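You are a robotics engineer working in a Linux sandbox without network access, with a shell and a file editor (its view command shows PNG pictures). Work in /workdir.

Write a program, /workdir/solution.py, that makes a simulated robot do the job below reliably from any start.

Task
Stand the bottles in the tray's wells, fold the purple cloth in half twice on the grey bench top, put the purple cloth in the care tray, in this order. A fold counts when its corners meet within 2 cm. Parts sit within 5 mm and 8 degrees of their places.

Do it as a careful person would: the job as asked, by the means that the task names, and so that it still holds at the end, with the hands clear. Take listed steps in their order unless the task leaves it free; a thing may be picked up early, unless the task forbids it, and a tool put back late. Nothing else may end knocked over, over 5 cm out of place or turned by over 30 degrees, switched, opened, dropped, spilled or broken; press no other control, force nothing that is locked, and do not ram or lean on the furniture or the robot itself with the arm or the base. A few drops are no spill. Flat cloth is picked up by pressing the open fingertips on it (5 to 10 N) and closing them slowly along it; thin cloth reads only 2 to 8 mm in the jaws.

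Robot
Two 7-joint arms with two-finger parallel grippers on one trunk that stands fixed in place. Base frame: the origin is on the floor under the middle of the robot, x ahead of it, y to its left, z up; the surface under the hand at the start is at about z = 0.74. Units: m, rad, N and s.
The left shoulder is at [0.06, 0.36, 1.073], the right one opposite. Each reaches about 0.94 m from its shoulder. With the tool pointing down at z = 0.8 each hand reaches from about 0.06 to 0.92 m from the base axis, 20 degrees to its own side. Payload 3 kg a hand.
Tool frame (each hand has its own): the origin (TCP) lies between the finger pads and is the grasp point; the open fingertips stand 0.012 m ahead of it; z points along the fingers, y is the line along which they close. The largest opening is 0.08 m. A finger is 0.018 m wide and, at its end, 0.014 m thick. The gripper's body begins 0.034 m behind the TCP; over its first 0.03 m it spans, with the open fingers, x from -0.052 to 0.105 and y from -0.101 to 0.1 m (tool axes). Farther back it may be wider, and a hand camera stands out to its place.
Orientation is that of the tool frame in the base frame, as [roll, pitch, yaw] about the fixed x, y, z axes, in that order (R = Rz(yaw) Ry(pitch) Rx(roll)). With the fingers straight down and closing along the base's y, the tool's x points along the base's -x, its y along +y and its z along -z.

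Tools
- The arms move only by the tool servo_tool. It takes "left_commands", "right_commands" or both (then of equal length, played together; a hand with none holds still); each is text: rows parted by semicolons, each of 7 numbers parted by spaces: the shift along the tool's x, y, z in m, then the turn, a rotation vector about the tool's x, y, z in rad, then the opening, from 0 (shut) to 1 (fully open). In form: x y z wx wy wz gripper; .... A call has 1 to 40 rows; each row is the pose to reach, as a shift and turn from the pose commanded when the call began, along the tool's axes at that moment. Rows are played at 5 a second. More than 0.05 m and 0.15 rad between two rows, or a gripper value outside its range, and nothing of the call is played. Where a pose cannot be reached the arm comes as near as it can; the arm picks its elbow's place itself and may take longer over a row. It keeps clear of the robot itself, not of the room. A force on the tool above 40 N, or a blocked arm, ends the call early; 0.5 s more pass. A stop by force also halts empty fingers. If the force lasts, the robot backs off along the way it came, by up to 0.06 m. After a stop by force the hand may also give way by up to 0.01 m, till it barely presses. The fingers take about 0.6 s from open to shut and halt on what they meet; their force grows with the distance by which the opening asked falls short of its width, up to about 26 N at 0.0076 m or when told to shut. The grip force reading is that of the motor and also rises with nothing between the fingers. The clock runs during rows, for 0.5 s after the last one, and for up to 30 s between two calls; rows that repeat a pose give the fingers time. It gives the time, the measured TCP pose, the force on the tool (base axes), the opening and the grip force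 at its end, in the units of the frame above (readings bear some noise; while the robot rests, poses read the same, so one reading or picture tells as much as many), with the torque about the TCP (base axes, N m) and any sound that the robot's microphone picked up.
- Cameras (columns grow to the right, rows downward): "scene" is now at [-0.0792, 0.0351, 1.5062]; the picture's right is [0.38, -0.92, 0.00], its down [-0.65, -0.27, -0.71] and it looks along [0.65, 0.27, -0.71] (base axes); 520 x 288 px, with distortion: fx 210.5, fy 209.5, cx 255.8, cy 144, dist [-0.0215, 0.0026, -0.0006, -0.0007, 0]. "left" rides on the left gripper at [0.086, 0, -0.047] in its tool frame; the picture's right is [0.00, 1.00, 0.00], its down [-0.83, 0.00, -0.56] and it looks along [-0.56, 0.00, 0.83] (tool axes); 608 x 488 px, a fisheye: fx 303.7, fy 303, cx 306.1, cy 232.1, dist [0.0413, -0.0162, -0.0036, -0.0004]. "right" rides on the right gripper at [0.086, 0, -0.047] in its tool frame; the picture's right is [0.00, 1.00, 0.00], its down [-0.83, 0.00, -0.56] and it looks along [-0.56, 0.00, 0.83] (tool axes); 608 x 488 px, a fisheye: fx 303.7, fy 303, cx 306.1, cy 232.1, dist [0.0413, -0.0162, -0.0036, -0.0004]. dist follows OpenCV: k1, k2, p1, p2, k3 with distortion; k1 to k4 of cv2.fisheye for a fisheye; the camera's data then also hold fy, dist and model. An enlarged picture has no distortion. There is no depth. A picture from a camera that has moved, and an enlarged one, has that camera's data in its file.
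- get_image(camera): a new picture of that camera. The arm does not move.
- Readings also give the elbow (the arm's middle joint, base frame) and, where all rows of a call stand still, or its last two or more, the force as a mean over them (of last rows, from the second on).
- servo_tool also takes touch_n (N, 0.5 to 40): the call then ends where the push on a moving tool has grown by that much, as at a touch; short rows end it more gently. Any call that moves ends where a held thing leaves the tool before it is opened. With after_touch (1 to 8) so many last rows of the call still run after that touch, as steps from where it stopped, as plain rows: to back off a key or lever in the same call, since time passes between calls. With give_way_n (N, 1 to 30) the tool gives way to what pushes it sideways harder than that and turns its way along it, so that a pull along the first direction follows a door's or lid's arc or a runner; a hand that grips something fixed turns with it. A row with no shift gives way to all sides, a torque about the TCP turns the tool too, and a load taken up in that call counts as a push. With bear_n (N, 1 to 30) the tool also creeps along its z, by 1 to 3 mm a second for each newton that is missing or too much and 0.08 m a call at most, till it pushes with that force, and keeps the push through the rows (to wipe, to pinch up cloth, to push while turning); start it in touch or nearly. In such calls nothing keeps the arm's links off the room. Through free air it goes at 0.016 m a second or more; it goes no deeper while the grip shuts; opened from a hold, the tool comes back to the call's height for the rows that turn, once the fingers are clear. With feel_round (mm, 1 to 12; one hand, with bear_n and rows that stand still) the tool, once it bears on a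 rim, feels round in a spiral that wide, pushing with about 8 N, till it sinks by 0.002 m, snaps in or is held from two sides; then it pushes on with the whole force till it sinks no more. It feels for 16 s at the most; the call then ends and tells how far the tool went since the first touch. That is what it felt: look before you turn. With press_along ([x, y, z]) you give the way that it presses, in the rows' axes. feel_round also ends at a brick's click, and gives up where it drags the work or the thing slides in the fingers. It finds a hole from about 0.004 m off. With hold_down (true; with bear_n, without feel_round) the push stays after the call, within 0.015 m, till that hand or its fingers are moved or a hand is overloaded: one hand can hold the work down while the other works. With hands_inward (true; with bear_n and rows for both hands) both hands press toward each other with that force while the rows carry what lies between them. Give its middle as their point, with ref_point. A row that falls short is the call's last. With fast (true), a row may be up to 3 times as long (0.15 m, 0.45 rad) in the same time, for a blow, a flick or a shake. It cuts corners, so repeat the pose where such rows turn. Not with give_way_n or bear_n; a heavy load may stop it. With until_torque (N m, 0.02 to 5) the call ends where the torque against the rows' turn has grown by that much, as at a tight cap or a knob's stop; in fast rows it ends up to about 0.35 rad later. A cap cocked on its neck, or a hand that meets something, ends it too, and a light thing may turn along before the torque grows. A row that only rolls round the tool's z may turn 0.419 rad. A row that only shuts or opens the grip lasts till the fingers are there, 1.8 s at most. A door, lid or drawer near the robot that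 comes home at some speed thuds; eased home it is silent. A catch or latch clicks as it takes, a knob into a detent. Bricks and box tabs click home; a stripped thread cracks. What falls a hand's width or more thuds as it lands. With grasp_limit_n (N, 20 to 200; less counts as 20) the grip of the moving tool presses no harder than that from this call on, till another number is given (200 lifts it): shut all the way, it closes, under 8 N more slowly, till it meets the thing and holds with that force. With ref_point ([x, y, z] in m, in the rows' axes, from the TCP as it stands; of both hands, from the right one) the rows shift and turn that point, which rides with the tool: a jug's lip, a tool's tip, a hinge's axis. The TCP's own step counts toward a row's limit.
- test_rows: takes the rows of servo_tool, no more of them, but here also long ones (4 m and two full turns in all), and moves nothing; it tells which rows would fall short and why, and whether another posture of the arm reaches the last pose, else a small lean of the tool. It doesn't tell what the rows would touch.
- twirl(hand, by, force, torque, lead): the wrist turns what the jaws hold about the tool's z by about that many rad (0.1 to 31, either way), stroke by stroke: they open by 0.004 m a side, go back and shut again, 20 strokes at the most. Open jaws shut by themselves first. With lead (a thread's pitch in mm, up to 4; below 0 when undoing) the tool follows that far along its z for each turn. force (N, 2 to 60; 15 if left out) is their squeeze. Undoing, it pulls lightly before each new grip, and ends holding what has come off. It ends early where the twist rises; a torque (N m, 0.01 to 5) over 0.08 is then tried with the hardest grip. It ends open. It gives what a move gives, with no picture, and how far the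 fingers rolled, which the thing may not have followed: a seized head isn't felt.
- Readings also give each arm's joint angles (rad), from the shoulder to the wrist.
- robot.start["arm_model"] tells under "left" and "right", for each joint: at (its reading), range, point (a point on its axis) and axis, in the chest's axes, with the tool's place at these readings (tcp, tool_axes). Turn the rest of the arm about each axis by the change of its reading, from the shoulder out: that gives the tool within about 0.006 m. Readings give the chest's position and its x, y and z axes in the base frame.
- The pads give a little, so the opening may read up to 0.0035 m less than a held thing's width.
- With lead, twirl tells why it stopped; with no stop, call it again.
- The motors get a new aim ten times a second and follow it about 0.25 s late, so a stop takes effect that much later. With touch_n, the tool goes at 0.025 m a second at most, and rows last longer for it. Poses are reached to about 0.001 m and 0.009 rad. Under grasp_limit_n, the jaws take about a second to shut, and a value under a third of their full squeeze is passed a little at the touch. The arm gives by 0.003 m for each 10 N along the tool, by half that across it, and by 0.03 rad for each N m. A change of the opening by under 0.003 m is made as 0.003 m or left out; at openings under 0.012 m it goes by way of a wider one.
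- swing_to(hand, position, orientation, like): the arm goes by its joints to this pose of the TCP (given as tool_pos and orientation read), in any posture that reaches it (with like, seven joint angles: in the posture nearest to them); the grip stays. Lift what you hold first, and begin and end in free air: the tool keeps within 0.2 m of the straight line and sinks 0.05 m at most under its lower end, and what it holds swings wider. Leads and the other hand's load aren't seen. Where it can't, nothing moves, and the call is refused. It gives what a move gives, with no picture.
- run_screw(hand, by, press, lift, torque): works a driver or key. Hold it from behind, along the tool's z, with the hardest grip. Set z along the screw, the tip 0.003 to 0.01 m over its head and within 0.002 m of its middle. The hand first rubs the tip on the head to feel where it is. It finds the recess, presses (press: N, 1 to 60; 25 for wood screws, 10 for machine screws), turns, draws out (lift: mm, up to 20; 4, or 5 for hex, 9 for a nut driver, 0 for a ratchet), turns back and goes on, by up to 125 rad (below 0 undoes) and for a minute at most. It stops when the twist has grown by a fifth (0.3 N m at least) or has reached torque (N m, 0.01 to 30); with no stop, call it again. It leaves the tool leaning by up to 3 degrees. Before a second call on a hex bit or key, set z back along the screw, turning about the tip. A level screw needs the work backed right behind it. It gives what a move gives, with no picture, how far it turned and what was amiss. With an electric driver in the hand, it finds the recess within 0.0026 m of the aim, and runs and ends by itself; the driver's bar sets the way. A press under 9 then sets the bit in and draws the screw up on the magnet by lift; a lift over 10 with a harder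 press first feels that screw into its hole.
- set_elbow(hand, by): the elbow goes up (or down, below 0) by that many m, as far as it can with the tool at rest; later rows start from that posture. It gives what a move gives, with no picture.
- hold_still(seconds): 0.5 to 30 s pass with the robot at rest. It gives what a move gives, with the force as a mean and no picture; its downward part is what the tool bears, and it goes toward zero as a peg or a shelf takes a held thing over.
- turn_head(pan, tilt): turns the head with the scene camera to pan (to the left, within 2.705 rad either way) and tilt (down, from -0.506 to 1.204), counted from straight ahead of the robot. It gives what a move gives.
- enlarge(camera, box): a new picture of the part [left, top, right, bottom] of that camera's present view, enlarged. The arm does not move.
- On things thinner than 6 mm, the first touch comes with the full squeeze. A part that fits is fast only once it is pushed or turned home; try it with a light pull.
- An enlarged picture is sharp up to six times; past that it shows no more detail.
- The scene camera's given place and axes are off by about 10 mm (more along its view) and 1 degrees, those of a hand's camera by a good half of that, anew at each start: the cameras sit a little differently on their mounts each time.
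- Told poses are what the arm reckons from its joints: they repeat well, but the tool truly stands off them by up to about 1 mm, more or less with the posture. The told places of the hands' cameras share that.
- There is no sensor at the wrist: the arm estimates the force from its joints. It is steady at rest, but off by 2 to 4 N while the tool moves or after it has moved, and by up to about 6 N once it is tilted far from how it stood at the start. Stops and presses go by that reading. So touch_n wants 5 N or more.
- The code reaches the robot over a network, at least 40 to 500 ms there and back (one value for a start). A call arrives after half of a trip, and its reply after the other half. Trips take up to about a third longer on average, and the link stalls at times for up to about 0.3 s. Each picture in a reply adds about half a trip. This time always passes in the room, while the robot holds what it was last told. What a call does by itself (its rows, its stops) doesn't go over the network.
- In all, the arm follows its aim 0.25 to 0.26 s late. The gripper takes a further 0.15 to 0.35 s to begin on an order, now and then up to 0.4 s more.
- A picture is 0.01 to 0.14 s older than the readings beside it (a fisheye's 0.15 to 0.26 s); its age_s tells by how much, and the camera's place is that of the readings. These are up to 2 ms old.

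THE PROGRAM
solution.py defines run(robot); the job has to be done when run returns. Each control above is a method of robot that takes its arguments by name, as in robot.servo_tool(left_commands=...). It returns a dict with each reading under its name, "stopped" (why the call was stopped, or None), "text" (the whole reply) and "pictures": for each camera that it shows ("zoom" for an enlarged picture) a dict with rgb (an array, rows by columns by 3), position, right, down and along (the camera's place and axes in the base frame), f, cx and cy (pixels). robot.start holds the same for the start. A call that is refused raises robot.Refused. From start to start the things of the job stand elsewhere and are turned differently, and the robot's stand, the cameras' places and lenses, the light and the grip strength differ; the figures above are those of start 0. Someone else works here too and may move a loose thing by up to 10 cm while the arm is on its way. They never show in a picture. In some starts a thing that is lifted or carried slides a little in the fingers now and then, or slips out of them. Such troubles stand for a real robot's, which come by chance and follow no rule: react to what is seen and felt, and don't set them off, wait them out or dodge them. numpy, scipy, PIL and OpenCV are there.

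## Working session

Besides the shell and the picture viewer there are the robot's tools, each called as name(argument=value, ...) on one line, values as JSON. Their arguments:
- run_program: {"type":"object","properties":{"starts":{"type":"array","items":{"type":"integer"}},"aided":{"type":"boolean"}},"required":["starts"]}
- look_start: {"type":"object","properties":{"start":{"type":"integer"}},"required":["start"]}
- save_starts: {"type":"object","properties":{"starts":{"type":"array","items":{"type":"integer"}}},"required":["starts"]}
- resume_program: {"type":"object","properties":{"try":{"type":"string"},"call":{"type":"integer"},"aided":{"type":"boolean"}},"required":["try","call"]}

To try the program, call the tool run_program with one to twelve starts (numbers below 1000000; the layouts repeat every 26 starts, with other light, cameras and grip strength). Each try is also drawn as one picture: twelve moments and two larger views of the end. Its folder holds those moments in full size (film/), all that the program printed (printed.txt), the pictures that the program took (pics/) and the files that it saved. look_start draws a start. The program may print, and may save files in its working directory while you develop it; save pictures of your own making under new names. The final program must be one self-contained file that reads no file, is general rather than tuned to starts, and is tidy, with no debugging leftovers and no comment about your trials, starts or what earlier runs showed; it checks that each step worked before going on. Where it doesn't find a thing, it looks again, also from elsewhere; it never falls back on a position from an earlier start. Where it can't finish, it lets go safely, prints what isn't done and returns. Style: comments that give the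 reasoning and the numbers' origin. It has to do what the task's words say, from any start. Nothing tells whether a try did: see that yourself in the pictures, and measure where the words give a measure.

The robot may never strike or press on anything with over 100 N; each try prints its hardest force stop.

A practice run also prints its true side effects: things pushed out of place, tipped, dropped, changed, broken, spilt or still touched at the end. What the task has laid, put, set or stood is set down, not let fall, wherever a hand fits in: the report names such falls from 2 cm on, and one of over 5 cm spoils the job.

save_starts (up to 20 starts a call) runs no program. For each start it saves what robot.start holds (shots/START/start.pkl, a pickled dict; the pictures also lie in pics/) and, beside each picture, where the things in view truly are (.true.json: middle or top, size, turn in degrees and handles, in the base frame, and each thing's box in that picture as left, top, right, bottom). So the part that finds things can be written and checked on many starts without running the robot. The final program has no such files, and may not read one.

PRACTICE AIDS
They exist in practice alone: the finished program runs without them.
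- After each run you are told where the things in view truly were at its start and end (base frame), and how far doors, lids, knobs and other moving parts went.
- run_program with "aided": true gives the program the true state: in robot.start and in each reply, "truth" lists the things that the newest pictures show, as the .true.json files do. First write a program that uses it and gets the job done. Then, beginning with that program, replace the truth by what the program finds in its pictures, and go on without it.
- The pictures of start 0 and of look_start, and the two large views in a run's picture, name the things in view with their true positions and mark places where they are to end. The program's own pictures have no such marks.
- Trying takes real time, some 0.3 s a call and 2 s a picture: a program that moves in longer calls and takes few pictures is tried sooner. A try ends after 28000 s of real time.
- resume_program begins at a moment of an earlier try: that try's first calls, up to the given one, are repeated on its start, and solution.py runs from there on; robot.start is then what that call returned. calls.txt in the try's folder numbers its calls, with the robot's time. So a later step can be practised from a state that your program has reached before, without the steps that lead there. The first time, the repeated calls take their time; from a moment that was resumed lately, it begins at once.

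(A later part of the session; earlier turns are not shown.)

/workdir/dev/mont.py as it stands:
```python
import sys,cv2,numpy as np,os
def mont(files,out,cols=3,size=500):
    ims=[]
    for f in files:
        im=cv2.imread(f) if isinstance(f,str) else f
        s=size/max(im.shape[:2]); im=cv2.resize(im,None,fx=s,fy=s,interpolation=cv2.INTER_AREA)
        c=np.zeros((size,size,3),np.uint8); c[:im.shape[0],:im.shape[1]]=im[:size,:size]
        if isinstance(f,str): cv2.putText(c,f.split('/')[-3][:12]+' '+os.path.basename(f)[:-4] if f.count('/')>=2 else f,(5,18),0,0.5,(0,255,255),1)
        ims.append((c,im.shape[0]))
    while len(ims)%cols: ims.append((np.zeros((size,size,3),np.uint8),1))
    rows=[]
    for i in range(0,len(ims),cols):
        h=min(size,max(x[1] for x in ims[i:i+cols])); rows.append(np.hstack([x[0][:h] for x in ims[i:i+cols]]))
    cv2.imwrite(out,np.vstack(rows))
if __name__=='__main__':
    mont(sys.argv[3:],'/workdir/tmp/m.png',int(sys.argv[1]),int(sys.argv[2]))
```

```bash
cd /workdir && cat src/p3_bottles.py src/p4_outline.py; cat dev/mk.sh dev/hooks.py dev/cl.py dev/e4.py dev/last.sh
```

```text
# ------------------------------------------------------------------------------ the bottle step

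CAP_OPENING = 0.044         # 12 mm to spare on either side of a cap
STANDOFF = 0.07             # from this far back the camera sees a whole bottle


def backed_off(pose, by):
    return shifted(pose, -by * tool_axes(pose)[:, 2])


def best_yaw(hand, point, lean, obstacles):
    """The pose at a point with this lean that is in reach and clearest, or None."""
    ahead = bearing(point - SHOULDER[hand])
    choices = []
    for turn in SIDE[hand] * np.arange(-3.2, 1.5, 0.2):
        pose = pose_at(point, point[2], ahead + turn, lean)
        if min(reach_left(hand, p) for p in (pose, backed_off(pose, STANDOFF), raised(pose, 0.98))) > 0:
            gap = min(hand_clearance(p, CAP_OPENING, obstacles)
                      for p in (pose, backed_off(pose, STANDOFF / 2)))
            if gap > 0.002:
                choices.append((min(gap, 0.015) - 0.002 * abs(wrap(pose[3])), tuple(pose)))
    return np.array(max(choices)[1]) if choices else None


def plan_carry(bench, hand, bottle, start, goal, floor):
    """Poses to take a bottle by its cap and to set it down, as upright as reach allows.

    A bottle is round, so the hand may turn on the way; only its lean has to stay.
    """
    obstacles = bench.obstacles(but=bottle)
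    for lean in (0.0, 0.25, 0.45, -0.45, 0.65, -0.65, 0.85, -0.85, -1.05):
        take = best_yaw(hand, at_height(start, BENCH_Z + bottle.grip_height), lean, obstacles)
        if take is not None:
            put = best_yaw(hand, at_height(goal, floor + bottle.grip_height), lean, obstacles)
            if put is not None:
                return take, put
    return None


def relay_place(bench, bottle):
    """A clear spot that both hands reach, for bottles that are too far for the left hand."""
    room = ndimage.distance_transform_edt(bench.bare & ~bench.cloth) * WORKSPACE.cell
    room = np.minimum(room, 0.06)
    for other, xy in bench.bottles.items():
        if other != bottle:
            room = np.minimum(room, length(WORKSPACE.xy - xy) - 0.04)
    farthest = np.max([length(WORKSPACE.xy - SHOULDER[hand][:2]) for hand in HANDS], axis=0)
    score = room - np.maximum(farthest - 0.74, 0) - 0.02 * length(WORKSPACE.xy - bench.bottles[bottle])
    return WORKSPACE.place(np.unravel_index(score.argmax(), score.shape))


def carrying_height(bench, bottle, start, goal):
    """The height for a bottle's foot on its way: low, so that it can't fall far."""
    obstacles = bench.obstacles(but=bottle)
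    way = goal[:2] - start[:2]
    along = np.clip((obstacles[:, :2] - start[:2]) @ way / (way @ way + 1e-9), 0, 1)
    aside = length(obstacles[:, :2] - start[:2] - along[:, None] * way)
    return obstacles[aside < bottle.radius + 0.025, 2].max(initial=BENCH_Z + 0.01) + 0.015


def bottle_box(bottle, xy):
    return cube(at_height(xy, BENCH_Z + bottle.height / 2), [0.035, 0.035, bottle.height / 2 + 0.01])


def holds_cap(rig, hand):
    return abs(rig.width(hand) - 2 * Bottle.CAP_RADIUS + 0.0015) < 0.004


def take_bottle(rig, hand, bottle, pose):
    """Come close, look again in case the bottle was moved meanwhile, and grip its cap."""
    rig.opening[hand] = CAP_OPENING
    rig.travel(hand, backed_off(pose, STANDOFF), CRUISE_Z)
    for _ in range(3):
        picture = rig.look_closely(hand, bottle_box(bottle, pose[:2]))
        xy, share = fit_bottle(picture, bottle, pose[:2])
        if share < 0.5:
            raise Setback(f"the {bottle.name} is not where it was seen")
        miss, pose = length(xy - pose[:2]), np.r_[xy, pose[2:]]
        if miss < 0.004:
            break
        rig.move(hand, backed_off(pose, STANDOFF))
    rig.move(hand, pose, speed=0.15)
    rig.settle(hand, pose)
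    rig.grip({hand: 0.0})
    if not holds_cap(rig, hand):
        raise Setback(f"the fingers missed the cap of the {bottle.name}")


def let_go_of_bottle(rig, hand):
    rig.grip({hand: CAP_OPENING})
    rig.move(hand, backed_off(rig.aim[hand], STANDOFF), speed=0.15)


def held_bottle(rig, hand, bottle):
    """The held bottle's foot and axis, by a close look."""
    pose = rig.pose(hand)
    foot = pose[:3] - bottle.grip_height * UP
    picture = rig.look_closely(hand, cube(foot + 0.04 * UP, [0.03, 0.03, 0.04]))
    seen_foot, axis, share = fit_held_bottle(picture, bottle, foot, UP)
    return (seen_foot, axis) if share > 0.4 else (foot, UP)


def carry_bottle(bench, hand, bottle, put, least=0.0):
    rig = bench.rig
    z = max(carrying_height(bench, bottle, rig.aim[hand], put), least) + bottle.grip_height
    rig.move(hand, raised(rig.aim[hand], z), raised(put, z), speed=0.2)
    if not holds_cap(rig, hand):
        raise Setback(f"the {bottle.name} slipped out of the fingers")


def set_on_bench(bench, hand, bottle, put):
    rig = bench.rig
    carry_bottle(bench, hand, bottle, put)
    rig.move(hand, shifted(put, [0, 0, 0.012]))
    rig.touch_down(hand, put[2] - 0.003)
    let_go_of_bottle(rig, hand)
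    bench.bottles[bottle] = put[:2]


def set_in_well(bench, bottle, put):
    """Line the held bottle up with its well by sight, and lower it till it stands."""
    rig = bench.rig
    carry_bottle(bench, "left", bottle, put, least=TRAY_RIM_Z + 0.05)
    hover = rig.aim["left"][2]
    for _ in range(4):
        if not bench.check_tray():
            raise Setback("the tray is not where it was seen")
        foot, axis = held_bottle(rig, "left", bottle)
        well = on_tray(bench.tray, bottle.well)
        over = shifted(rig.pose("left"), at_height(well, TRAY_RIM_Z + 0.005) - foot)
        rig.move("left", raised(over, hover), over, speed=0.15)
        rig.settle("left", over)
        rig.touch_down("left", over[2] - 0.034)
        # The well is 25 mm deep; a bottle on its rim has come down by 5 only.
        if over[2] - rig.pose("left")[2] > 0.024:
            let_go_of_bottle(rig, "left")
            bench.bottles[bottle] = well
            return
        rig.move("left", raised(over, hover), speed=0.15)
    raise Setback(f"the {bottle.name} would not go into its well")


def stand_bottle(bench, bottle):
    """One stage of a bottle's way: into its well, or to where the left hand can get it."""
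    rig = bench.rig

    def spot(pictures):
        found = {kind: spot_bottle(pictures, kind) for kind in BOTTLES}
        bench.bottles.update({kind: xy for kind, xy in found.items() if xy is not None})
        return found[bottle]

    start = bench.search(spot)
    if start is None:
        raise Setback(f"the {bottle.name} is nowhere to be seen")
    plan = plan_carry(bench, "left", bottle, start, on_tray(bench.tray, bottle.well), TRAY_FLOOR_Z)
    if plan is not None and abs(plan[0][4]) < 0.3:
        rig.park("right")
        take_bottle(rig, "left", bottle, plan[0])
        set_in_well(bench, bottle, plan[1])
        return True
    relay = relay_place(bench, bottle)
    plans = {hand: plan_carry(bench, hand, bottle, start, relay, BENCH_Z) for hand in HANDS}
    able = [hand for hand in HANDS if plans[hand] is not None]
    if not able:
        raise Setback(f"no hand can get at the {bottle.name}")
    hand = min(able, key=lambda hand: abs(plans[hand][0][4]))
    rig.park(*(other for other in HANDS if other != hand))
    take_bottle(rig, hand, bottle, plans[hand][0])
    set_on_bench(bench, hand, bottle, plans[hand][1])
    return False




# ------------------------------------------------------------------------------ the cloth's outline

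CLOTH_SIDE = 0.283          # measured on the cloth lying flat


class Outline:
    """The cloth seen from above: points 1 mm apart, anticlockwise round it."""

    def __init__(self, picture, middle, z):
        grid = Grid(middle - 0.28, middle + 0.28, 0.001)
        points = at_height(grid.xy, z)
        seen = picture.sees(points)
        mask = seen & (purple(picture, picture.project(points)) > 0.5)
        mask = ndimage.binary_fill_holes(largest_patch(ndimage.binary_opening(mask)))
        self.area = mask.sum() * grid.cell**2
        if self.area < 0.05 * CLOTH_SIDE**2:
            raise Setback("the cloth is not where it was seen")
        self.grid, self.mask, self.picture = grid, mask, picture
        self.whole = not (ndimage.binary_dilation(mask, iterations=3) & ~seen).any()
        self.middle = grid.xy[mask].mean(0)
        contour = max(cv2.findContours(mask.astype(np.uint8), cv2.RETR_EXTERNAL,
                                       cv2.CHAIN_APPROX_NONE)[0], key=len)[:, 0, ::-1]
        points = ndimage.gaussian_filter1d(grid.place(contour), 1.5, axis=0, mode="wrap")
        if enclosed(points) < 0:
            points = points[::-1]
        steps = np.cumsum(length(points - np.roll(points, 1, 0)))
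        even = np.arange(0, steps[-1], 0.001)
        self.points = np.stack([np.interp(even, steps, axis, period=steps[-1])
                                for axis in points.T], 1)

    def covers(self, xy):
        return self.grid.read(self.mask, xy) > 0.5

    def quad(self):
        """The four points of the outline that span the most area, anticlockwise."""
        hull = cv2.convexHull(self.points.astype(np.float32))[:, 0].astype(float)
        best = (0.0, None)
        for a in hull:
            # With a and c as a diagonal, the other two lie farthest from it on either side.
            aside = across(hull - a) @ (hull - a).T
            c = np.ptp(aside, axis=1).argmax()
            if np.ptp(aside[c]) > best[0]:
                best = (np.ptp(aside[c]), [a, hull[aside[c].argmin()], hull[c], hull[aside[c].argmax()]])
        return np.array(best[1])


def enclosed(polygon):
    """A polygon's area; below zero if it runs clockwise."""
    return (across(polygon) * np.roll(polygon, -1, 0)).sum() / 2
#!/bin/bash
cd /workdir; cat src/p[0-8]*.py dev/hooks.py "${@/#/dev/}" > solution.py; python3 -c "import ast;ast.parse(open('solution.py').read())"; date

# ---- development hooks
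import functools, pickle, time
np.set_printoptions(suppress=True, linewidth=200, precision=4)
TRUTH = {}
def log(*a):
    with open('log.txt', 'a') as f: print(*a, file=f)
class Spy:
    def __init__(s, r):
        s.r = r; s.start = r.start; s.Refused = r.Refused; s.n = 0; s.see(r.start)
    def see(s, o):
        for t in o.get('truth') or []: TRUTH[t['name']] = t
    def __getattr__(s, name):
        def call(**kw):
            o = getattr(s.r, name)(**kw); s.n += 1; s.see(o)
            if name == 'servo_tool':
                for h in HANDS:
                    if h + '_commands' in kw:
                        log(f"  #{s.n} t={o['clock']:.1f} {h[0]} p={o[h+'_tool_pos']} F={o[h+'_force']} w={o[h+'_width']}", {k: v for k, v in kw.items() if 'commands' not in k} or '', (o['stopped'] or '')[:90], [f'{k}: {v}' for k, v in o.items() if 'sound' in k or 'heard' in k] or '')
            elif name in ('get_image', 'enlarge'): log(f"  #{s.n} {name} {kw['camera']}")
            return o
        return call
def _short(v):
    if isinstance(v, Bottle): return v.name[:3]
    if isinstance(v, np.ndarray): return str(v) if v.size < 14 else f'array{v.shape}'
    if isinstance(v, (tuple, list)): return '(' + ', '.join(_short(x) for x in v[:6]) + ')'
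    if isinstance(v, dict): return '{' + ', '.join(f'{_short(k)}: {_short(x)}' for k, x in v.items()) + '}'
    if isinstance(v, (float, np.floating)): return '%.4f' % v
    if isinstance(v, (str, int, bool, type(None), np.bool_)): return str(v)
    return type(v).__name__
def watch(*names):
    for n in names:
        if n not in globals(): continue
        def mk(f, n=n):
            @functools.wraps(f)
            def g(*a, **k):
                o = f(*a, **k); log(n, _short([x for x in a if not isinstance(x, (Picture, Rig, Bench, list))]), '->', _short(o)); return o
            return g
        globals()[n] = mk(globals()[n])
watch('spot_tray', 'fit_tray', 'fit_mounts', 'fit_bottle', 'fit_held_bottle', 'plan_carry', 'relay_place')
STATES={1:([0.0036,-0.0064,-0.0043,-0.0115,-0.0102,-0.0076],[0.0043,0,0.0035,-0.0005,0.0002,-0.0093],[0.6899,0.4086,1.6906]),
        11:([0.004,0.0015,0.0112,0.0033,-0.0002,-0.0032],[-0.0026,0.0018,-0.0013,-0.007,-0.0024,-0.0086],[0.5963,0.3746,2.2043])}
def resume(robot,s):
    rig=Rig(Spy(robot)); bench=Bench(rig)
    rig.mount['left'],rig.mount['right'],bench.tray=(np.array(v) for v in STATES[s])
    bench.bottles={b:on_tray(bench.tray,b.well) for b in BOTTLES}
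    return rig,bench
NS=[0]
def snap(rig,tag,box=(150,50,370,230)):
    rig.robot.get_image(camera='scene')
    t=TRUTH['purple cloth']; c=np.array(t['own_corners'])
    o=rig.robot.enlarge(camera='scene',box=list(box))
    im=o['pictures']['zoom']['rgb'][...,::-1].copy(); cv2.putText(im,tag,(5,20),0,0.7,(0,255,255),2)
    cv2.imwrite(f'snap{NS[0]:02d}.png',im); NS[0]+=1
    print(tag,'t=%.0f'%rig.readings['clock'],'#%d'%rig.robot.n,c.tolist(),t['lies_open'],t['top_z'],'w',rig.width('left'),rig.width('right'))
    return c
def press(rig,poses,opening,force=6,rows=8):
    hands=list(poses)
    rig.move_hands({h:[raised(poses[h],0.762)] for h in hands},speed=0.1)
    for h in hands:
        r=rig.play({h:[(raised(poses[h],z),opening) for z in np.arange(0.760,0.7504,-0.0015)]},touch_n=5)
        log('touch',rig.readings['text'][:400])
    r=rig.play({h:[(rig.aim[h],o) for o in np.r_[opening,np.linspace(opening,0,rows),0]] for h in hands},bear_n=force)
    if r: log('bear',rig.readings['text'][:400])
    rig.grip({h:0.0 for h in hands})
def pinch(rig,hand,xy,yaw,opening=0.04,top=0.82,**k):
    rig.opening[hand]=opening
    rig.travel(hand,pose_at(xy,top,yaw),0.88)
    press(rig,{hand:pose_at(xy,top,yaw)},opening,**k)
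    return rig.width(hand)
def close(rig,hand,tag,half=0.06):
    p=rig.look_closely(hand,cube(rig.pose(hand)[:3]-[0,0,0.01],[half,half,0.02]))
    im=np.clip(p.data['rgb'][...,::-1]*(150/p.grey.mean()),0,255).astype(np.uint8); cv2.putText(im,tag+' '+hand,(5,50),0,0.7,(0,255,255),2)
    cv2.imwrite(f'snap{NS[0]:02d}.png',im); NS[0]+=1
def corners(rig,tag):
    rig.robot.get_image(camera='scene'); c=np.array(TRUTH['purple cloth']['own_corners'])
    print(tag,'#%d'%rig.robot.n,c.tolist(),'w',rig.width('left'),rig.width('right')); return c
def top(rig,hand,xy,tag,half=0.22,yaw=0.0):
    pose=within_reach(hand,pose_to_view(at_height(xy,BENCH_Z),0.42,yaw,-0.3))
    rig.move(hand,raised(rig.aim[hand],max(0.95,rig.aim[hand][2])),pose)
    rig.robot.get_image(camera=hand)
    c=np.array(TRUTH['purple cloth']['own_corners'])
    p=rig.look_closely(hand,cube(at_height(xy,BENCH_Z),[half,half,0]))
    g=Grid(np.array(xy)-0.25,np.array(xy)+0.25,0.0007)
    px=p.project(at_height(g.xy[::-1,::-1],BENCH_Z+0.003)).astype(np.float32)
    im=cv2.remap(p.data['rgb'][...,::-1],px[...,0],px[...,1],cv2.INTER_CUBIC)
    im=np.clip(im*(150/p.grey.mean()),0,255).astype(np.uint8)
    for i,q in enumerate(c):
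        u=len(g.xy)-1-(q[:2]-g.low)/g.cell
        cv2.circle(im,(int(u[1]),int(u[0])),5,(0,255,0) if q[2]<0.75 else (0,200,255),1); cv2.putText(im,str(i),(int(u[1])+7,int(u[0])),0,0.6,(0,255,0),1)
    cv2.putText(im,tag,(5,50),0,0.7,(0,255,255),2)
    cv2.imwrite(f'snap{NS[0]:02d}.png',im); NS[0]+=1
    print(tag,'#%d'%rig.robot.n,c.tolist(),TRUTH['purple cloth']['lies_open'],TRUTH['purple cloth']['top_z'])
    return c
def both(rig,*pts,span,yc=0.02,speed=0.2,turn=np.pi/2):
    """pts: (x,z,tilt) with tilt>0: fingers point away from the robot"""
    R={h:[] for h in HANDS}
    for x,z,t in pts:
        for h in HANDS:
            R[h].append(np.array([x,yc+SIDE[h]*span/2,z,-SIDE[h]*turn,t*np.cos(turn),SIDE[h]*t*np.sin(turn)]))
    return R
def line(rig,routes,speed):
    """constant speed, no easing"""
    tracks={h:[] for h in routes}; at=dict(rig.aim)
    for goals in zip(*routes.values()):
        ways={h:g-at[h] for h,g in zip(routes,goals)}
        n=int(np.ceil(max(max(length(w[:3])/(speed/5),length(w[3:])/ROW_TURN) for w in ways.values())))
        for u in np.arange(1,n+1)/n:
            for h,w in ways.items(): tracks[h].append((at[h]+u*w,rig.opening[h]))
        at.update(zip(routes,goals))
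    r=rig.play(tracks)
    if r: print('STOP',r)
def release(rig,hands,opening=0.03):
    rig.grip({h:opening for h in hands})
    rig.move_hands({h:[raised(rig.aim[h],0.86)] for h in hands},speed=0.12)
def take_edge(rig,cl,cr,inside,inset=0.012,depth=0.016,opening=0.04,**k):
    d=unit(cl-cr); n=across(d); n=n*np.sign(n@(inside-cl))
    wl=pinch(rig,'left',cl-inset*d+depth*n,wrap(bearing(-d)+1.5)-1.5,opening=opening,**k)
    wr=pinch(rig,'right',cr+inset*d+depth*n,wrap(bearing(d)-1.5)+1.5,opening=opening,**k)
    print('widths',wl,wr)
    return length(rig.pose('left')[:2]-rig.pose('right')[:2])
def stretch(rig,most=0.42):
    s=length(rig.aim['left'][:2]-rig.aim['right'][:2])
    r=rig.play(rig.legs({h:[shifted(rig.aim[h],[0,SIDE[h]*(most-s)/2,0])] for h in HANDS},0.05),touch_n=5)
    s=length(rig.pose('left')[:2]-rig.pose('right')[:2])
    print('taut at',s,rig.readings['left_force'],rig.readings['right_force'],rig.width('left'),rig.width('right'))
    return s
def pair(v):
    x,y,z,th,s,lean,tilt=v
    d=heading(np.pi/2+th)
    return {h:np.array([*(np.array([x,y])+SIDE[h]*d*s/2),z,th-SIDE[h]*np.pi/2,lean,SIDE[h]*tilt]) for h in HANDS}
def pair_of(L,R,z,lean=0,tilt=0):
    return np.array([*(L+R)/2,z,wrap(bearing(L-R)-np.pi/2),length(L-R),lean,tilt])
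def pair_route(*vs,n=6):
    ps=[pair(vs[0])]+[pair(np.array(a)+(np.array(b)-np.array(a))*u) for a,b in zip(vs,vs[1:]) for u in np.arange(1,n+1)/n]
    return {h:[p[h] for p in ps] for h in HANDS}
def vz(v,z): v=np.array(v,float); v[2]=z; return v
def pinch2(rig,h,P,op,force=6,slide=None,rows=8,end=0.0):
    rig.opening[h]=op
    rig.travel(h,raised(P,0.764),0.80)
    rig.play({h:[(raised(P,z),op) for z in np.arange(0.760,0.7504,-0.0015)]},touch_n=5)
    a=rig.aim[h]; s=np.zeros(2) if slide is None else slide
    r=rig.play({h:[(shifted(a,s*(op-o)/2),o) for o in np.r_[op,np.linspace(op,end,rows),end]]},bear_n=force)
    if r: log('bear',r)
    rig.grip({h:end})
def truec(rig):
    rig.robot.get_image(camera='scene'); return np.array(TRUTH['purple cloth']['own_corners'])
def gaps(rig,tag):
    c=truec(rig); D=length(c[:,None]-c[None]); D2=length(c[:,None,:2]-c[None,:,:2])
    print(tag,'#%d'%rig.robot.n,np.round(1000*(c-[*c[1,:2],0.74])).astype(int).tolist(),c[1,:2],'max %.0f / %.0f'%(1000*D.max(),1000*D2.max()),TRUTH['purple cloth']['top_z'])
    return c
def see(rig,hand,xy,tag,half=0.2,z=BENCH_Z+0.003,dist=0.40):
    xy=np.array(xy,float)
    pose=within_reach(hand,pose_to_view(at_height(xy,BENCH_Z),dist,0.0,-0.3))
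    rig.move(hand,raised(rig.aim[hand],max(0.95,rig.aim[hand][2])),pose)
    p=rig.look_closely(hand,cube(at_height(xy,BENCH_Z),[half,half,0]))
    o=Outline(p,xy,z); draw_outline(o,tag,half); return o
def draw_outline(o,tag,half=0.2,marks=()):
    g=Grid(o.middle-half,o.middle+half,half/300); p=o.picture
    px=p.project(at_height(g.xy[::-1,::-1],BENCH_Z+0.003)).astype(np.float32)
    im=cv2.remap(p.data['rgb'][...,::-1],px[...,0],px[...,1],cv2.INTER_CUBIC)
    im=np.clip(im*(170/p.grey.mean()),0,255).astype(np.uint8)
    U=lambda q:tuple(int(v) for v in (len(g.xy)-1-(np.array(q)[:2]-g.low)/g.cell)[::-1])
    for q in o.points[::5]: cv2.circle(im,U(q),0,(255,255,0),-1)
    for i,q in enumerate(TRUTH.get('purple cloth',{}).get('own_corners',[])):
        cv2.circle(im,U(q),4,(0,255,0) if q[2]<0.75 else (0,200,255),1); cv2.putText(im,str(i),(U(q)[0]+7,U(q)[1]),0,0.6,(0,255,0),1)
    for q,t in marks:
        cv2.drawMarker(im,U(q),(0,0,255),cv2.MARKER_CROSS,10,1); cv2.putText(im,t,(U(q)[0]+5,U(q)[1]+18),0,0.6,(0,0,255),2)
    cv2.putText(im,tag,(5,50),0,0.7,(0,255,255),2)
    cv2.imwrite(f'snap{NS[0]:02d}.png',im); NS[0]+=1
def shove(rig,h,at,yaw,to,turn,op=0.07,lift=0.002):
    rig.opening[h]=op
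    P=pose_at(at,0.775,yaw)
    rig.travel(h,P,0.85)
    rig.play({h:[(raised(P,z),op) for z in np.arange(0.770,0.7504,-0.0015)]},touch_n=5)
    z=rig.aim[h][2]
    n=int(max(abs(turn)/0.09,length(np.array(to)-at)/0.015))+1
    r=rig.play({h:[(pose_at(np.array(at)+(np.array(to)-at)*u,z,yaw+turn*u),op) for u in np.r_[0,np.arange(1,n+1)/n,1]]},bear_n=4)
    if r: print('shove stop',r)
    rig.move(h,raised(rig.aim[h],0.84),speed=0.12)
def edge_pose(h,E,y,t,half,zt=0.005):
    T=np.array([E-0.002,y,BENCH_Z+zt-np.sin(t)*half])-FINGERTIP*np.array([np.sin(t),0,-np.cos(t)])
    return np.r_[T,-SIDE[h]*np.pi/2,0,SIDE[h]*t]
def edge_grasp(rig,ys,E,t=0.7,op=0.044):
    for h in ys: rig.opening[h]=op
    P={h:edge_pose(h,E,y,t,op/2) for h,y in ys.items()}
    rig.move_hands({h:[raised(rig.aim[h],max(0.88,rig.aim[h][2])),raised(backed_off(P[h],0.05),0.86),backed_off(P[h],0.05)] for h in ys})
    rig.move_hands({h:[P[h]] for h in ys},0.08)
    ops=np.linspace(op,0,9)[1:]; lag=np.r_[op,ops]
    r=rig.play({h:[(edge_pose(h,E,y,t,l/2),o) for o,l in zip(np.r_[ops,0,0],np.r_[lag,0])] for h,y in ys.items()})
    if r: print('grasp stop',r)
    rig.grip({h:0.0 for h in ys})
def pinch_both(rig,P,op,force=6):
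    for h in P: rig.opening[h]=op
    rig.move_hands({h:[raised(rig.aim[h],max(0.88,rig.aim[h][2])),raised(P[h],0.88),raised(P[h],0.764)] for h in P})
    for h in P: rig.play({h:[(raised(P[h],z),op) for z in np.arange(0.760,0.7504,-0.0015)]},touch_n=5)
    r=rig.play({h:[(rig.aim[h],o) for o in np.r_[op,np.linspace(op,0,9),0]] for h in P},bear_n=force)
    if r: print('bear',r)
    rig.grip({h:0.0 for h in P}); print('widths',[rig.width(h) for h in P])
def rel(rig,hands,pts,speed=0.1):
    a=dict(rig.aim)
    line(rig,{h:[raised(shifted(a[h],p[:2]),p[2]) for p in pts] for h in hands},speed)
def pat(rig,h,xy,yaw,floor=BENCH_Z):
    rig.opening[h]=0.0
    P=pose_at(xy,floor+0.045,yaw)
    rig.travel(h,P,floor+0.08)
    rig.move(h,raised(P,floor+0.022),speed=0.1)
    rig.play({h:[(raised(P,floor+z),0) for z in np.arange(0.020,0.0104,-0.0015)]},touch_n=5)
    rig.move(h,raised(P,floor+0.06),speed=0.12)
def run(robot):
    rig=Rig(Spy(robot)); bench=Bench(rig)
    bench.calibrate()
    for b in BOTTLES:
        for k in range(5):
            try:
                if stand_bottle(bench,b): break
            except Setback as e:
                print(b.name,e); log('SETBACK',e)
                rig.grip({h:CAP_OPENING for h in HANDS})
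    pics=bench.overview()
    cv2.imwrite('bare.png',np.stack([bench.cloth,bench.bare,bench.bare],-1).astype(np.uint8)*255)
    print('state',{h:np.round(rig.mount[h],4).tolist() for h in HANDS},np.round(bench.tray,4).tolist(),rig.robot.n)
    pickle.dump((rig.mount,bench.tray,rig.grey),open('state.pkl','wb'))
#!/bin/bash
cd /workdir; d=$(ls -d runs/* | tail -1); python3 dev/mont.py ${1:-3} ${2:-600} $d/snap*.png; date
```

```bash
cd /workdir && ls runs; ls runs/032_start1 runs/015_start1; cat dev/e6.py dev/e7.py; cat dev/load.py; cat dev/room.py; python3 dev/room.py | head -30
```

```text
003_start1
004_start4
005_start10
005_start15
005_start4
006_start12
006_start17
006_start5
006_start9
007_start17
007_start2
007_start4
008_start0
008_start1
008_start11
008_start17
008_start21
008_start3
009_start0
010_start0
011_start1
012_start1
013_start1
014_start1
015_start1
016_start1
017_start1
018_start1
019_start1
020_start1
021_start1
022_start1
023_start1
024_start1
025_start1
026_start1
027_start1
028_start0
029_start1
030_start1
031_start1
032_start1
033_start1
034_start1
035_start1
036_start1
runs/015_start1:
calls.txt
film
film.png
log.txt
pics
printed.txt
snap00.png
snap01.png
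snap02.png
snap03.png
solution.py

runs/032_start1:
calls.txt
film
film.png
log.txt
pics
printed.txt
snap00.png
snap01.png
snap02.png
snap03.png
snap04.png
snap05.png
solution.py
def slide2(rig,P,Q,op=0.02):
    hs=list(P)
    for h in hs: rig.opening[h]=op
    rig.move_hands({h:[raised(rig.aim[h],max(0.88,rig.aim[h][2])),raised(P[h],0.88),raised(P[h],0.766)] for h in hs})
    for h in hs: rig.play({h:[(raised(P[h],z),op) for z in np.arange(0.762,0.7504,-0.0015)]},touch_n=5)
def run(robot):
    rig,bench=resume(robot,1); E=0.405
    for h in HANDS: rig.look(h)
    rig.park('right')
    c=truec(rig)[:,:2]; m=c.mean(0); turn=np.pi/2-bearing(c[0]-c[1])+np.pi; turn=wrap(turn); print(turn)
    shove(rig,'left',m,0.0,[0.63,0.02],turn,op=0.08)
    o=see(rig,'left',[0.62,0.02],'turned',0.22); q=o.quad(); gaps(rig,'turned')
    near=q[np.argsort(q[:,0])[:2]]; near=near[np.argsort(near[:,1])]; turn=np.pi/2-bearing(near[1]-near[0])
    n=-across(unit(near[1]-near[0]))
    shove(rig,'left',near.mean(0)+0.06*n,-turn,[E-0.02+0.06,0.0],turn,op=0.08)
    o=see(rig,'left',[0.54,0.0],'at edge',0.2); q=o.quad(); c=gaps(rig,'at edge'); print(q)
    near=q[np.argsort(q[:,0])[:2]]
    edge_grasp(rig,{'left':near[:,1].max()-0.013,'right':near[:,1].min()+0.013},E)
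    c=gaps(rig,'grasped'); print(rig.width('left'),rig.width('right'))
    assert rig.width('left')>0.0003 and rig.width('right')>0.0003
    rig.move_hands({h:[shifted(rig.aim[h],[-0.005,0,0.02]),shifted(rig.aim[h],[0.03,0,0.09])] for h in HANDS},0.12)
    close(rig,'left','slack',0.07)
    for f in (5,5):
        s=length(rig.aim['left'][:2]-rig.aim['right'][:2])
        rig.play(rig.legs({h:[shifted(rig.aim[h],[0,SIDE[h]*0.02,0])] for h in HANDS},0.03),touch_n=f)
        print(rig.readings['stopped'],rig.readings['left_force'],length(rig.pose('left')[:2]-rig.pose('right')[:2]),rig.width('left'),rig.width('right'))
        gaps(rig,'taut')
    close(rig,'left','taut',0.07)
    rig.move_hands({h:[shifted(rig.aim[h],[0,-SIDE[h]*0.005,0])] for h in HANDS},0.05)
    y=(rig.aim['left'][1]+rig.aim['right'][1])/2; s=rig.aim['left'][1]-rig.aim['right'][1]
    x1=c[2:,0].mean()-0.015
    line(rig,pair_route([E+0.11,y,0.86,0,s,0,0.25],[x1-0.07,y,0.83,0,s,0,0],[x1-0.025,y,0.785,0,s,0,0],n=1),0.1)
    c=gaps(rig,'hover'); close(rig,'left','hover',0.07)
    x1=c[2:,0].mean()-0.02; dy=c[2:,1].mean()-c[:2,1].mean()
    line(rig,pair_route([x1,y+dy,0.764,0,s,0,0],n=1),0.05)
    c=gaps(rig,'down'); print(rig.pose('left'))
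    release(rig,HANDS,0.04)
    c=gaps(rig,'free')
    rig.park('right')
    o=see(rig,'left',[0.59,0.0],'strip',0.18)
import re
def run(robot):
    rig=Rig(robot)
    print(robot.start['text'][:1500])
    for s in (0.114,0.12,0.13):
      for lean in (0,0.1,0.2):
        way=[pair([0.60,0.0,0.79,0,s,lean,0]),pair([0.65,0.0,0.764,0,s,lean,0])]
        t=robot.test_rows(**{h+'_commands':rig.rows(h,[(w[h],0.0) for w in way]) for h in HANDS})['text']
        print(s,lean,t[:260])
import glob,json,pickle,time,sys,os
src=''.join(open(f).read() for f in sorted(glob.glob('/workdir/src/p[0-8]*.py')))
exec(src)
np.set_printoptions(suppress=True,linewidth=200,precision=4)
def loadpic(f,camera,mount=np.zeros(6),grey=None):
    c=json.load(open(f[:-4]+'.json'))
    for k in ('position','right','down','along','dist'):
        if k in c: c[k]=np.array(c[k],float)
    c['rgb']=cv2.imread(f)[:,:,::-1].copy()
    return Picture(c,camera,mount,bench_grey(c) if grey is None else grey)
def draw(pic,edges,im=None):
    im=pic.data['rgb'][...,::-1].copy() if im is None else im
    for e in edges:
        for u in pic.project(e.points): cv2.circle(im,(int(round(u[0]*8)),int(round(u[1]*8))),8,(0,255,0),-1,cv2.LINE_AA,3)
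    return im
from mont import mont
exec(open('/workdir/dev/load.py').read())
for s in range(26):
    T=[t for f in glob.glob(f'/workdir/shots/{s}/pics/*.true.json') for t in json.load(open(f))['things']]
    N={t['name']:t for t in T}
    red=[t for t in T if t['name']=='red plug']; rp=max(red,key=lambda t:t['centre'][1])['centre']
    E=N['grey bench top']['top'][0]-N['grey bench top']['size'][1]/2 if 'grey bench top' in N else rp[0]-0.126
    t=N['care tray']; tray=np.r_[t['centre'][:2],np.radians(t['yaw'])]
    P=on_tray(tray,Grid(-TRAY_HALF,TRAY_HALF+0.001,0.005).xy.reshape(-1,2))
    W=on_tray(tray,[b.well for b in BOTTLES])
    m=P[P[:,0]<E+0.30]; w=W[W[:,0]<E+0.40]
    print(s,'E %.3f'%E,'lead',rp[:2],'tray y>%.3f'%(m[:,1].min() if len(m) else 9),'all %.3f'%P[:,1].min(),'well',W[W[:,1].argmin()].round(3),'tray',t['centre'][:2],t['yaw'],'cloth',N['purple cloth']['centre'][:2])
0 E 0.355 lead [0.481, -0.125] tray y>0.335 all 0.335 well [0.566 0.38 ] tray [0.67, 0.457] 95.0 cloth [0.588, 0.246]
1 E 0.405 lead [0.531, -0.225] tray y>0.282 all 0.282 well [0.588 0.327] tray [0.689, 0.408] 97.0 cloth [0.702, 0.105]
2 E 0.305 lead [0.431, -0.225] tray y>0.263 all 0.251 well [0.622 0.297] tray [0.577, 0.421] -127.0 cloth [0.554, 0.091]
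3 E 0.355 lead [0.481, -0.225] tray y>0.208 all 0.196 well [0.633 0.251] tray [0.746, 0.313] 87.0 cloth [0.55, 0.069]
4 E 0.355 lead [0.481, -0.125] tray y>0.305 all 0.305 well [0.456 0.507] tray [0.582, 0.48] 46.0 cloth [0.604, 0.191]
5 E 0.355 lead [0.481, -0.225] tray y>0.282 all 0.279 well [0.757 0.307] tray [0.691, 0.418] 179.0 cloth [0.642, 0.095]
6 E 0.455 lead [0.581, -0.175] tray y>0.296 all 0.262 well [0.795 0.305] tray [0.784, 0.434] 153.0 cloth [0.728, 0.154]
7 E 0.405 lead [0.531, -0.225] tray y>0.212 all 0.212 well [0.61  0.262] tray [0.669, 0.377] 121.0 cloth [0.624, 0.105]
8 E 0.305 lead [0.431, -0.225] tray y>0.267 all 0.256 well [0.686 0.506] tray [0.601, 0.406] -7.0 cloth [0.601, 0.074]
9 E 0.405 lead [0.531, -0.225] tray y>0.246 all 0.246 well [0.466 0.275] tray [0.534, 0.387] -178.0 cloth [0.658, 0.113]
10 E 0.405 lead [0.531, -0.225] tray y>0.336 all 0.335 well [0.686 0.364] tray [0.622, 0.476] 178.0 cloth [0.621, 0.142]
11 E 0.355 lead [0.481, -0.225] tray y>0.204 all 0.204 well [0.548 0.254] tray [0.597, 0.374] 126.0 cloth [0.626, 0.109]
12 E 0.405 lead [0.531, -0.225] tray y>0.205 all 0.205 well [0.733 0.397] tray [0.603, 0.379] -49.0 cloth [0.654, 0.091]
13 E 0.355 lead [0.481, -0.225] tray y>0.247 all 0.237 well [0.514 0.301] tray [0.63, 0.359] 85.0 cloth [0.606, 0.112]Traceback (most recent call last):
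  File "/workdir/dev/room.py", line 5, in <module>
    red=[t for t in T if t['name']=='red plug']; rp=max(red,key=lambda t:t['centre'][1])['centre']
                                                    ~~~^^^^^^^^^^^^^^^^^^^^^^^^^^^^^^^^^
ValueError: max() iterable argument is empty
```

```bash
cd /workdir && cat runs/032_start1/printed.txt; cat runs/032_start1/log.txt | cut -c1-170 | tail -32; for r in 009 010 011 012 013 014 015; do ls runs/${r}_*/snap*.png | wc -l; done
```

```text
at edge #18 [[-1, 7, -3], [0, 0, -1], [285, 3, 12], [278, -2, 25]] [0.385 0.061] max 286 / 286 0.766
[[ 0.3843 -0.0705]
 [ 0.684  -0.0634]
 [ 0.6783  0.0686]
 [ 0.3879  0.0696]]
grasped #23 [[-7, 11, 26], [0, 0, 21], [273, 7, 11], [264, 3, 23]] [0.386 0.058] max 280 / 280 0.772
0.0082 0.0022
hover #27 [[2, 10, 73], [0, 0, 63], [51, 6, 11], [42, 3, 23]] [0.606 0.058] max 79 / 51 0.813
[ 0.6074  0.0568  0.7904 -1.5686 -0.      0.0086]
down #30 [[0, 10, 71], [0, 0, 61], [49, 6, 11], [40, 3, 23]] [0.608 0.058] max 78 / 49 0.812
[ 0.6094  0.0572  0.7889 -1.5676 -0.      0.0066]
Traceback (most recent call last):
  File "solution.py", line 1241, in run
    release(rig,HANDS,0.04)
    ~~~~~~~^^^^^^^^^^^^^^^^
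  File "solution.py", line 1128, in release
    rig.move_hands({h:[raised(rig.aim[h],0.86)] for h in hands},speed=0.12)
    ~~~~~~~~~~~~~~^^^^^^^^^^^^^^^^^^^^^^^^^^^^^^^^^^^^^^^^^^^^^^^^^^^^^^^^^
  File "solution.py", line 327, in move_hands
    raise Setback(f"the {hand} hand fell short of its pose")
<run_path>.Setback: the left hand fell short of its pose
  #9 t=392.9 l p=[0.5691, -0.0001, 0.8388] F=[0.5, 0.4, 0.0] w=0.0703   
  #10 t=397.6 l p=[0.5985, -0.0002, 1.0666] F=[1.8, 1.4, -0.1] w=0.0703   
  #11 enlarge left
  #12 t=403.1 l p=[0.5111, -0.0016, 0.7734] F=[1.5, -0.1, 0.6] w=0.0703   
  #13 t=406.6 l p=[0.5118, -0.0012, 0.7541] F=[0.6, 0.2, 0.7] w=0.0703 {'touch_n': 5} stopped in row 13 (left hand): the force on the tool changed by as much as was asked
  #14 t=408.5 l p=[0.475, -0.0004, 0.7538] F=[1.8, 0.7, 5.0] w=0.0701 {'bear_n': 4}  
  #15 t=410.5 l p=[0.4739, 0.0007, 0.8387] F=[0.1, 1.0, -1.1] w=0.0703   
  #16 t=415.1 l p=[0.548, -0.0002, 1.0662] F=[0.3, 2.1, 0.0] w=0.0703   
  #17 enlarge left
  #18 get_image scene
  #19 t=421.9 l p=[0.3624, 0.0575, 0.7765] F=[-1.2, 0.0, -0.5] w=0.0444   
  #19 t=421.9 r p=[0.3633, -0.0575, 0.7774] F=[-1.3, 0.0, 0.3] w=0.0439   
  #20 t=424.0 l p=[0.3952, 0.0575, 0.738] F=[-0.2, 0.1, -0.7] w=0.0444   
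  #20 t=424.0 r p=[0.3955, -0.0575, 0.7394] F=[-1.1, -1.7, 0.6] w=0.0439   
  #21 t=427.8 l p=[0.3951, 0.0576, 0.7523] F=[-0.9, 0.3, -1.7] w=0.0082   
  #21 t=427.8 r p=[0.3955, -0.0575, 0.7541] F=[-1.8, -0.3, 0.9] w=0.0022   
  #22 t=429.0 l p=[0.3951, 0.0576, 0.7523] F=[-0.9, 0.4, -1.6] w=0.0082   
  #22 t=429.0 r p=[0.3955, -0.0575, 0.7541] F=[-1.8, -0.3, 0.9] w=0.0022   
  #23 get_image scene
  #24 enlarge left
  #25 enlarge right
  #26 t=435.9 l p=[0.6074, 0.0568, 0.7904] F=[0.2, 0.3, -0.9] w=0.0084   
  #26 t=435.9 r p=[0.6152, -0.0572, 0.7851] F=[-1.2, -0.4, 0.7] w=0.0022   
  #27 get_image scene
  #28 enlarge left
  #29 t=438.5 l p=[0.6094, 0.0572, 0.7889] F=[0.9, 0.7, -0.3] w=0.0084   
  #29 t=438.5 r p=[0.6185, -0.0573, 0.7807] F=[0.4, -1.5, 0.8] w=0.0022   
  #30 get_image scene
  #31 t=440.7 l p=[0.6094, 0.0574, 0.789] F=[1.1, 0.5, -0.4] w=0.0403   
  #31 t=440.7 r p=[0.6186, -0.0576, 0.7805] F=[0.1, -1.8, 0.6] w=0.0403   
  #32 t=442.1 l p=[0.609, 0.0573, 0.8235] F=[0.5, 0.2, -1.3] w=0.0403   
  #32 t=442.1 r p=[0.6189, -0.0579, 0.8303] F=[-0.5, -0.4, -0.9] w=0.0403   
0
0
2
1
6
3
4ls: cannot access 'runs/009_*/snap*.png': No such file or directory
ls: cannot access 'runs/010_*/snap*.png': No such file or directory
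```

```bash
cd /workdir && for r in 013 014 015 016; do echo "=== $r"; sed -n '/^def run(robot)/,$p' runs/${r}_start1/solution.py; cat runs/${r}_start1/printed.txt | cut -c1-230; done; python3 dev/mont.py 4 400 runs/01[2-5]_start1/snap*.png
```

```text
=== 013
def run(robot):
    rig,bench=resume(robot,1)
    rig.robot.turn_head(pan=0.03,tilt=0.8)
    rig.park('left','right')
    c=snap(rig,'start')
    pinch(rig,'right',c[1,:2]+[0.012,0.005],0.0)
    rig.move('right',raised(rig.aim['right'],0.95),pose_at([0.70,0.12],1.15,0.6,0.6),speed=0.2)
    c=snap(rig,'hang')
    rig.move('right',pose_at([0.70,0.12],1.10,0.6,0.6),pose_at([0.50,-0.10],0.79,0.6,0.2),pose_at([0.47,-0.13],0.78),speed=0.15)
    c=top(rig,'left',[0.62,0.04],'laid')
    d=unit(c[:,:2].mean(0)-c[0,:2])
    rig.move('right',pose_at([0.47,-0.13],0.78,np.pi/2))
    pinch(rig,'left',c[0,:2]+0.015*d,-np.pi/2)
    c=snap(rig,'pinched')
    rig.move_hands({h:[raised(rig.aim[h],0.85),pose_at([0.55,0.02+SIDE[h]*0.115],1.08,-SIDE[h]*np.pi/2)] for h in HANDS},speed=0.15)
    c=snap(rig,'up')
    for k in range(6):
        rig.move_hands({h:[shifted(rig.aim[h],[0,SIDE[h]*0.005,0])] for h in HANDS},speed=0.1)
        print(length(rig.pose('left')[:3]-rig.pose('right')[:3]),rig.readings['left_force'],rig.readings['right_force'],rig.width('left'),rig.width('right'))
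        if rig.readings['right_force'][1]-rig.readings['left_force'][1]>7: break
    c=snap(rig,'taut')
start t=165 #4 [[0.623, 0.108, 0.741], [0.658, 0.025, 0.744], [0.735, 0.132, 0.77], [0.624, 0.167, 0.741]] 0.24 0.789 w 0.0799 0.0799
hang t=191 #12 [[0.693, 0.068, 0.863], [0.695, 0.116, 1.132], [0.733, 0.097, 0.902], [0.662, 0.109, 0.761]] 0.13 1.145 w 0.0799 0.0017
laid #17 [[0.551, 0.023, 0.741], [0.456, -0.129, 0.772], [0.609, 0.028, 0.75], [0.567, 0.068, 0.745]] 0.3 0.78
pinched t=223 #25 [[0.548, 0.007, 0.74], [0.469, -0.141, 0.772], [0.579, 0.011, 0.741], [0.534, 0.038, 0.746]] 0.23 0.779 w 0.0029 0.0017
up t=228 #28 [[0.553, 0.055, 0.924], [0.549, -0.104, 1.073], [0.553, 0.113, 0.963], [0.503, 0.128, 0.99]] 0.21 1.083 w 0.0029 0.0017
0.23054134119502295 [1.1, -12.0, -0.7] [-1.6, 11.5, 0.1] 0.0029 0.0017
taut t=230 #31 [[0.567, 0.055, 0.925], [0.548, -0.107, 1.074], [0.57, 0.079, 0.929], [0.501, 0.13, 0.991]] 0.16 1.08 w 0.0029 0.0017
=== 014
def run(robot):
    rig,bench=resume(robot,1)
    s=0.215
    rig.move_hands(both(rig,(0.82,1.06,0.6),span=s))
    c=snap(rig,'hang')
    line(rig,both(rig,(0.50,0.765,0.0),(0.47,0.76,0.0),span=s),0.15)
    c=snap(rig,'down')
    release(rig,HANDS); rig.park('right')
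    c=top(rig,'left',[0.6,0.02],'laid')
hang t=234 #3 [[0.848, 0.05, 0.917], [0.824, -0.102, 1.054], [0.847, 0.054, 0.918], [0.779, 0.124, 0.964]] 0.17 1.063 w 0.0029 0.0017
down t=239 #6 [[0.594, 0.023, 0.744], [0.471, -0.1, 0.752], [0.617, 0.089, 0.746], [0.469, 0.118, 0.742]] 0.3 0.772 w 0.0029 0.0017
laid #13 [[0.601, 0.015, 0.744], [0.466, -0.099, 0.758], [0.634, 0.09, 0.745], [0.471, 0.115, 0.742]] 0.36 0.764
=== 015
def run(robot):
    rig,bench=resume(robot,1)
    c=snap(rig,'start')
    s=take_edge(rig,c[2,:2],c[1,:2],c[:,:2].mean(0))
    rig.move_hands({h:[raised(rig.aim[h],0.9)] for h in HANDS})
    rig.move_hands(both(rig,(0.6,1.06,0.2),span=s-0.03))
    s=stretch(rig)-0.006
    rig.move_hands(both(rig,(0.82,1.04,0.6),span=s))
    c=snap(rig,'hang')
    line(rig,both(rig,(0.52,0.775,0.0),(0.48,0.758,0.0),span=s),0.15)
    c=snap(rig,'down')
    release(rig,HANDS); rig.park('right')
    c=top(rig,'left',[0.62,0.02],'laid')
start t=256 #2 [[0.601, 0.015, 0.744], [0.466, -0.099, 0.758], [0.634, 0.09, 0.745], [0.471, 0.115, 0.742]] 0.36 0.764 w 0.0298 0.0298
widths 0.0019 0.0019
taut at 0.2618004774632774 [0.4, -1.5, -0.3] [-1.5, 1.6, 0.6] 0.0019 0.0022
hang t=296 #18 [[0.82, -0.137, 0.807], [0.827, -0.123, 1.046], [0.827, 0.162, 1.031], [0.809, 0.136, 0.76]] 0.1 1.053 w 0.0019 0.0022
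down t=301 #21 [[0.711, -0.144, 0.743], [0.49, -0.123, 0.76], [0.48, 0.164, 0.746], [0.749, 0.137, 0.741]] 0.85 0.773 w 0.0019 0.0019
laid #28 [[0.711, -0.144, 0.743], [0.444, -0.124, 0.746], [0.47, 0.164, 0.753], [0.749, 0.137, 0.741]] 0.93 0.756
=== 016
def run(robot):
    rig,bench=resume(robot,1)
    for h in HANDS: rig.look(h)
    c=corners(rig,'start')[:,:2]
    src={'left':c[3],'right':c[0]}; dst={'left':c[2],'right':c[1]}
    d=unit(c[3]-c[0]); n=unit(c[2]+c[1]-c[3]-c[0])
    yaw={'left':bearing(-d),'right':bearing(d)}
    op={'left':0.024,'right':0.036}
    P={h:pose_at(src[h]-SIDE[h]*0.012*d+(op[h]/2-0.004)*n,0.80,yaw[h]) for h in HANDS}
    rig.opening.update(op)
    rig.move_hands({h:[raised(rig.aim[h],0.95),raised(P[h],0.9),P[h]] for h in HANDS})
    for h in HANDS: press(rig,{h:P[h]},op[h])
    rig.move_hands({h:[raised(rig.aim[h],0.775)] for h in HANDS},speed=0.1)
    for h in HANDS: close(rig,h,'lifted')
    corners(rig,'lifted'); print(P)
    R={h:[] for h in HANDS}
    for h in HANDS:
        end=dst[h]-SIDE[h]*0.012*d-0.02*n
        for u,z,t in ((0.25,0.82,0),(0.5,0.85,0),(0.75,0.82,0),(1,0.765,0)):
            R[h].append(pose_at(P[h][:2]+u*(end-P[h][:2]),z,yaw[h]))
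    line(rig,R,0.12)
    for h in HANDS: close(rig,h,'over')
    corners(rig,'over'); print(rig.aim)
    release(rig,HANDS,0.03); rig.park('right')
    c=top(rig,'left',[0.56,0.02],'folded')
start #3 [[0.711, -0.144, 0.743], [0.444, -0.124, 0.746], [0.47, 0.164, 0.753], [0.749, 0.137, 0.741]] w 0.03 0.03
lifted #16 [[0.702, -0.14, 0.749], [0.45, -0.119, 0.746], [0.484, 0.168, 0.753], [0.743, 0.136, 0.761]] w 0.0017 0.0019
{'left': array([ 0.7394,  0.1258,  0.8   , -1.7052,  0.    ,  0.    ]), 'right': array([ 0.6987, -0.1309,  0.8   ,  1.4364,  0.    ,  0.    ])}
over #20 [[0.472, -0.123, 0.743], [0.432, -0.113, 0.747], [0.477, 0.167, 0.753], [0.491, 0.161, 0.752]] w 0.0017 0.0019
{'left': array([ 0.4883,  0.1504,  0.765 , -1.7052,  0.    ,  0.    ]), 'right': array([ 0.4655, -0.1138,  0.765 ,  1.4364,  0.    ,  0.    ])}
folded #26 [[0.425, -0.116, 0.745], [0.432, -0.114, 0.745], [0.47, 0.167, 0.752], [0.474, 0.16, 0.765]] 0.49 0.766
```

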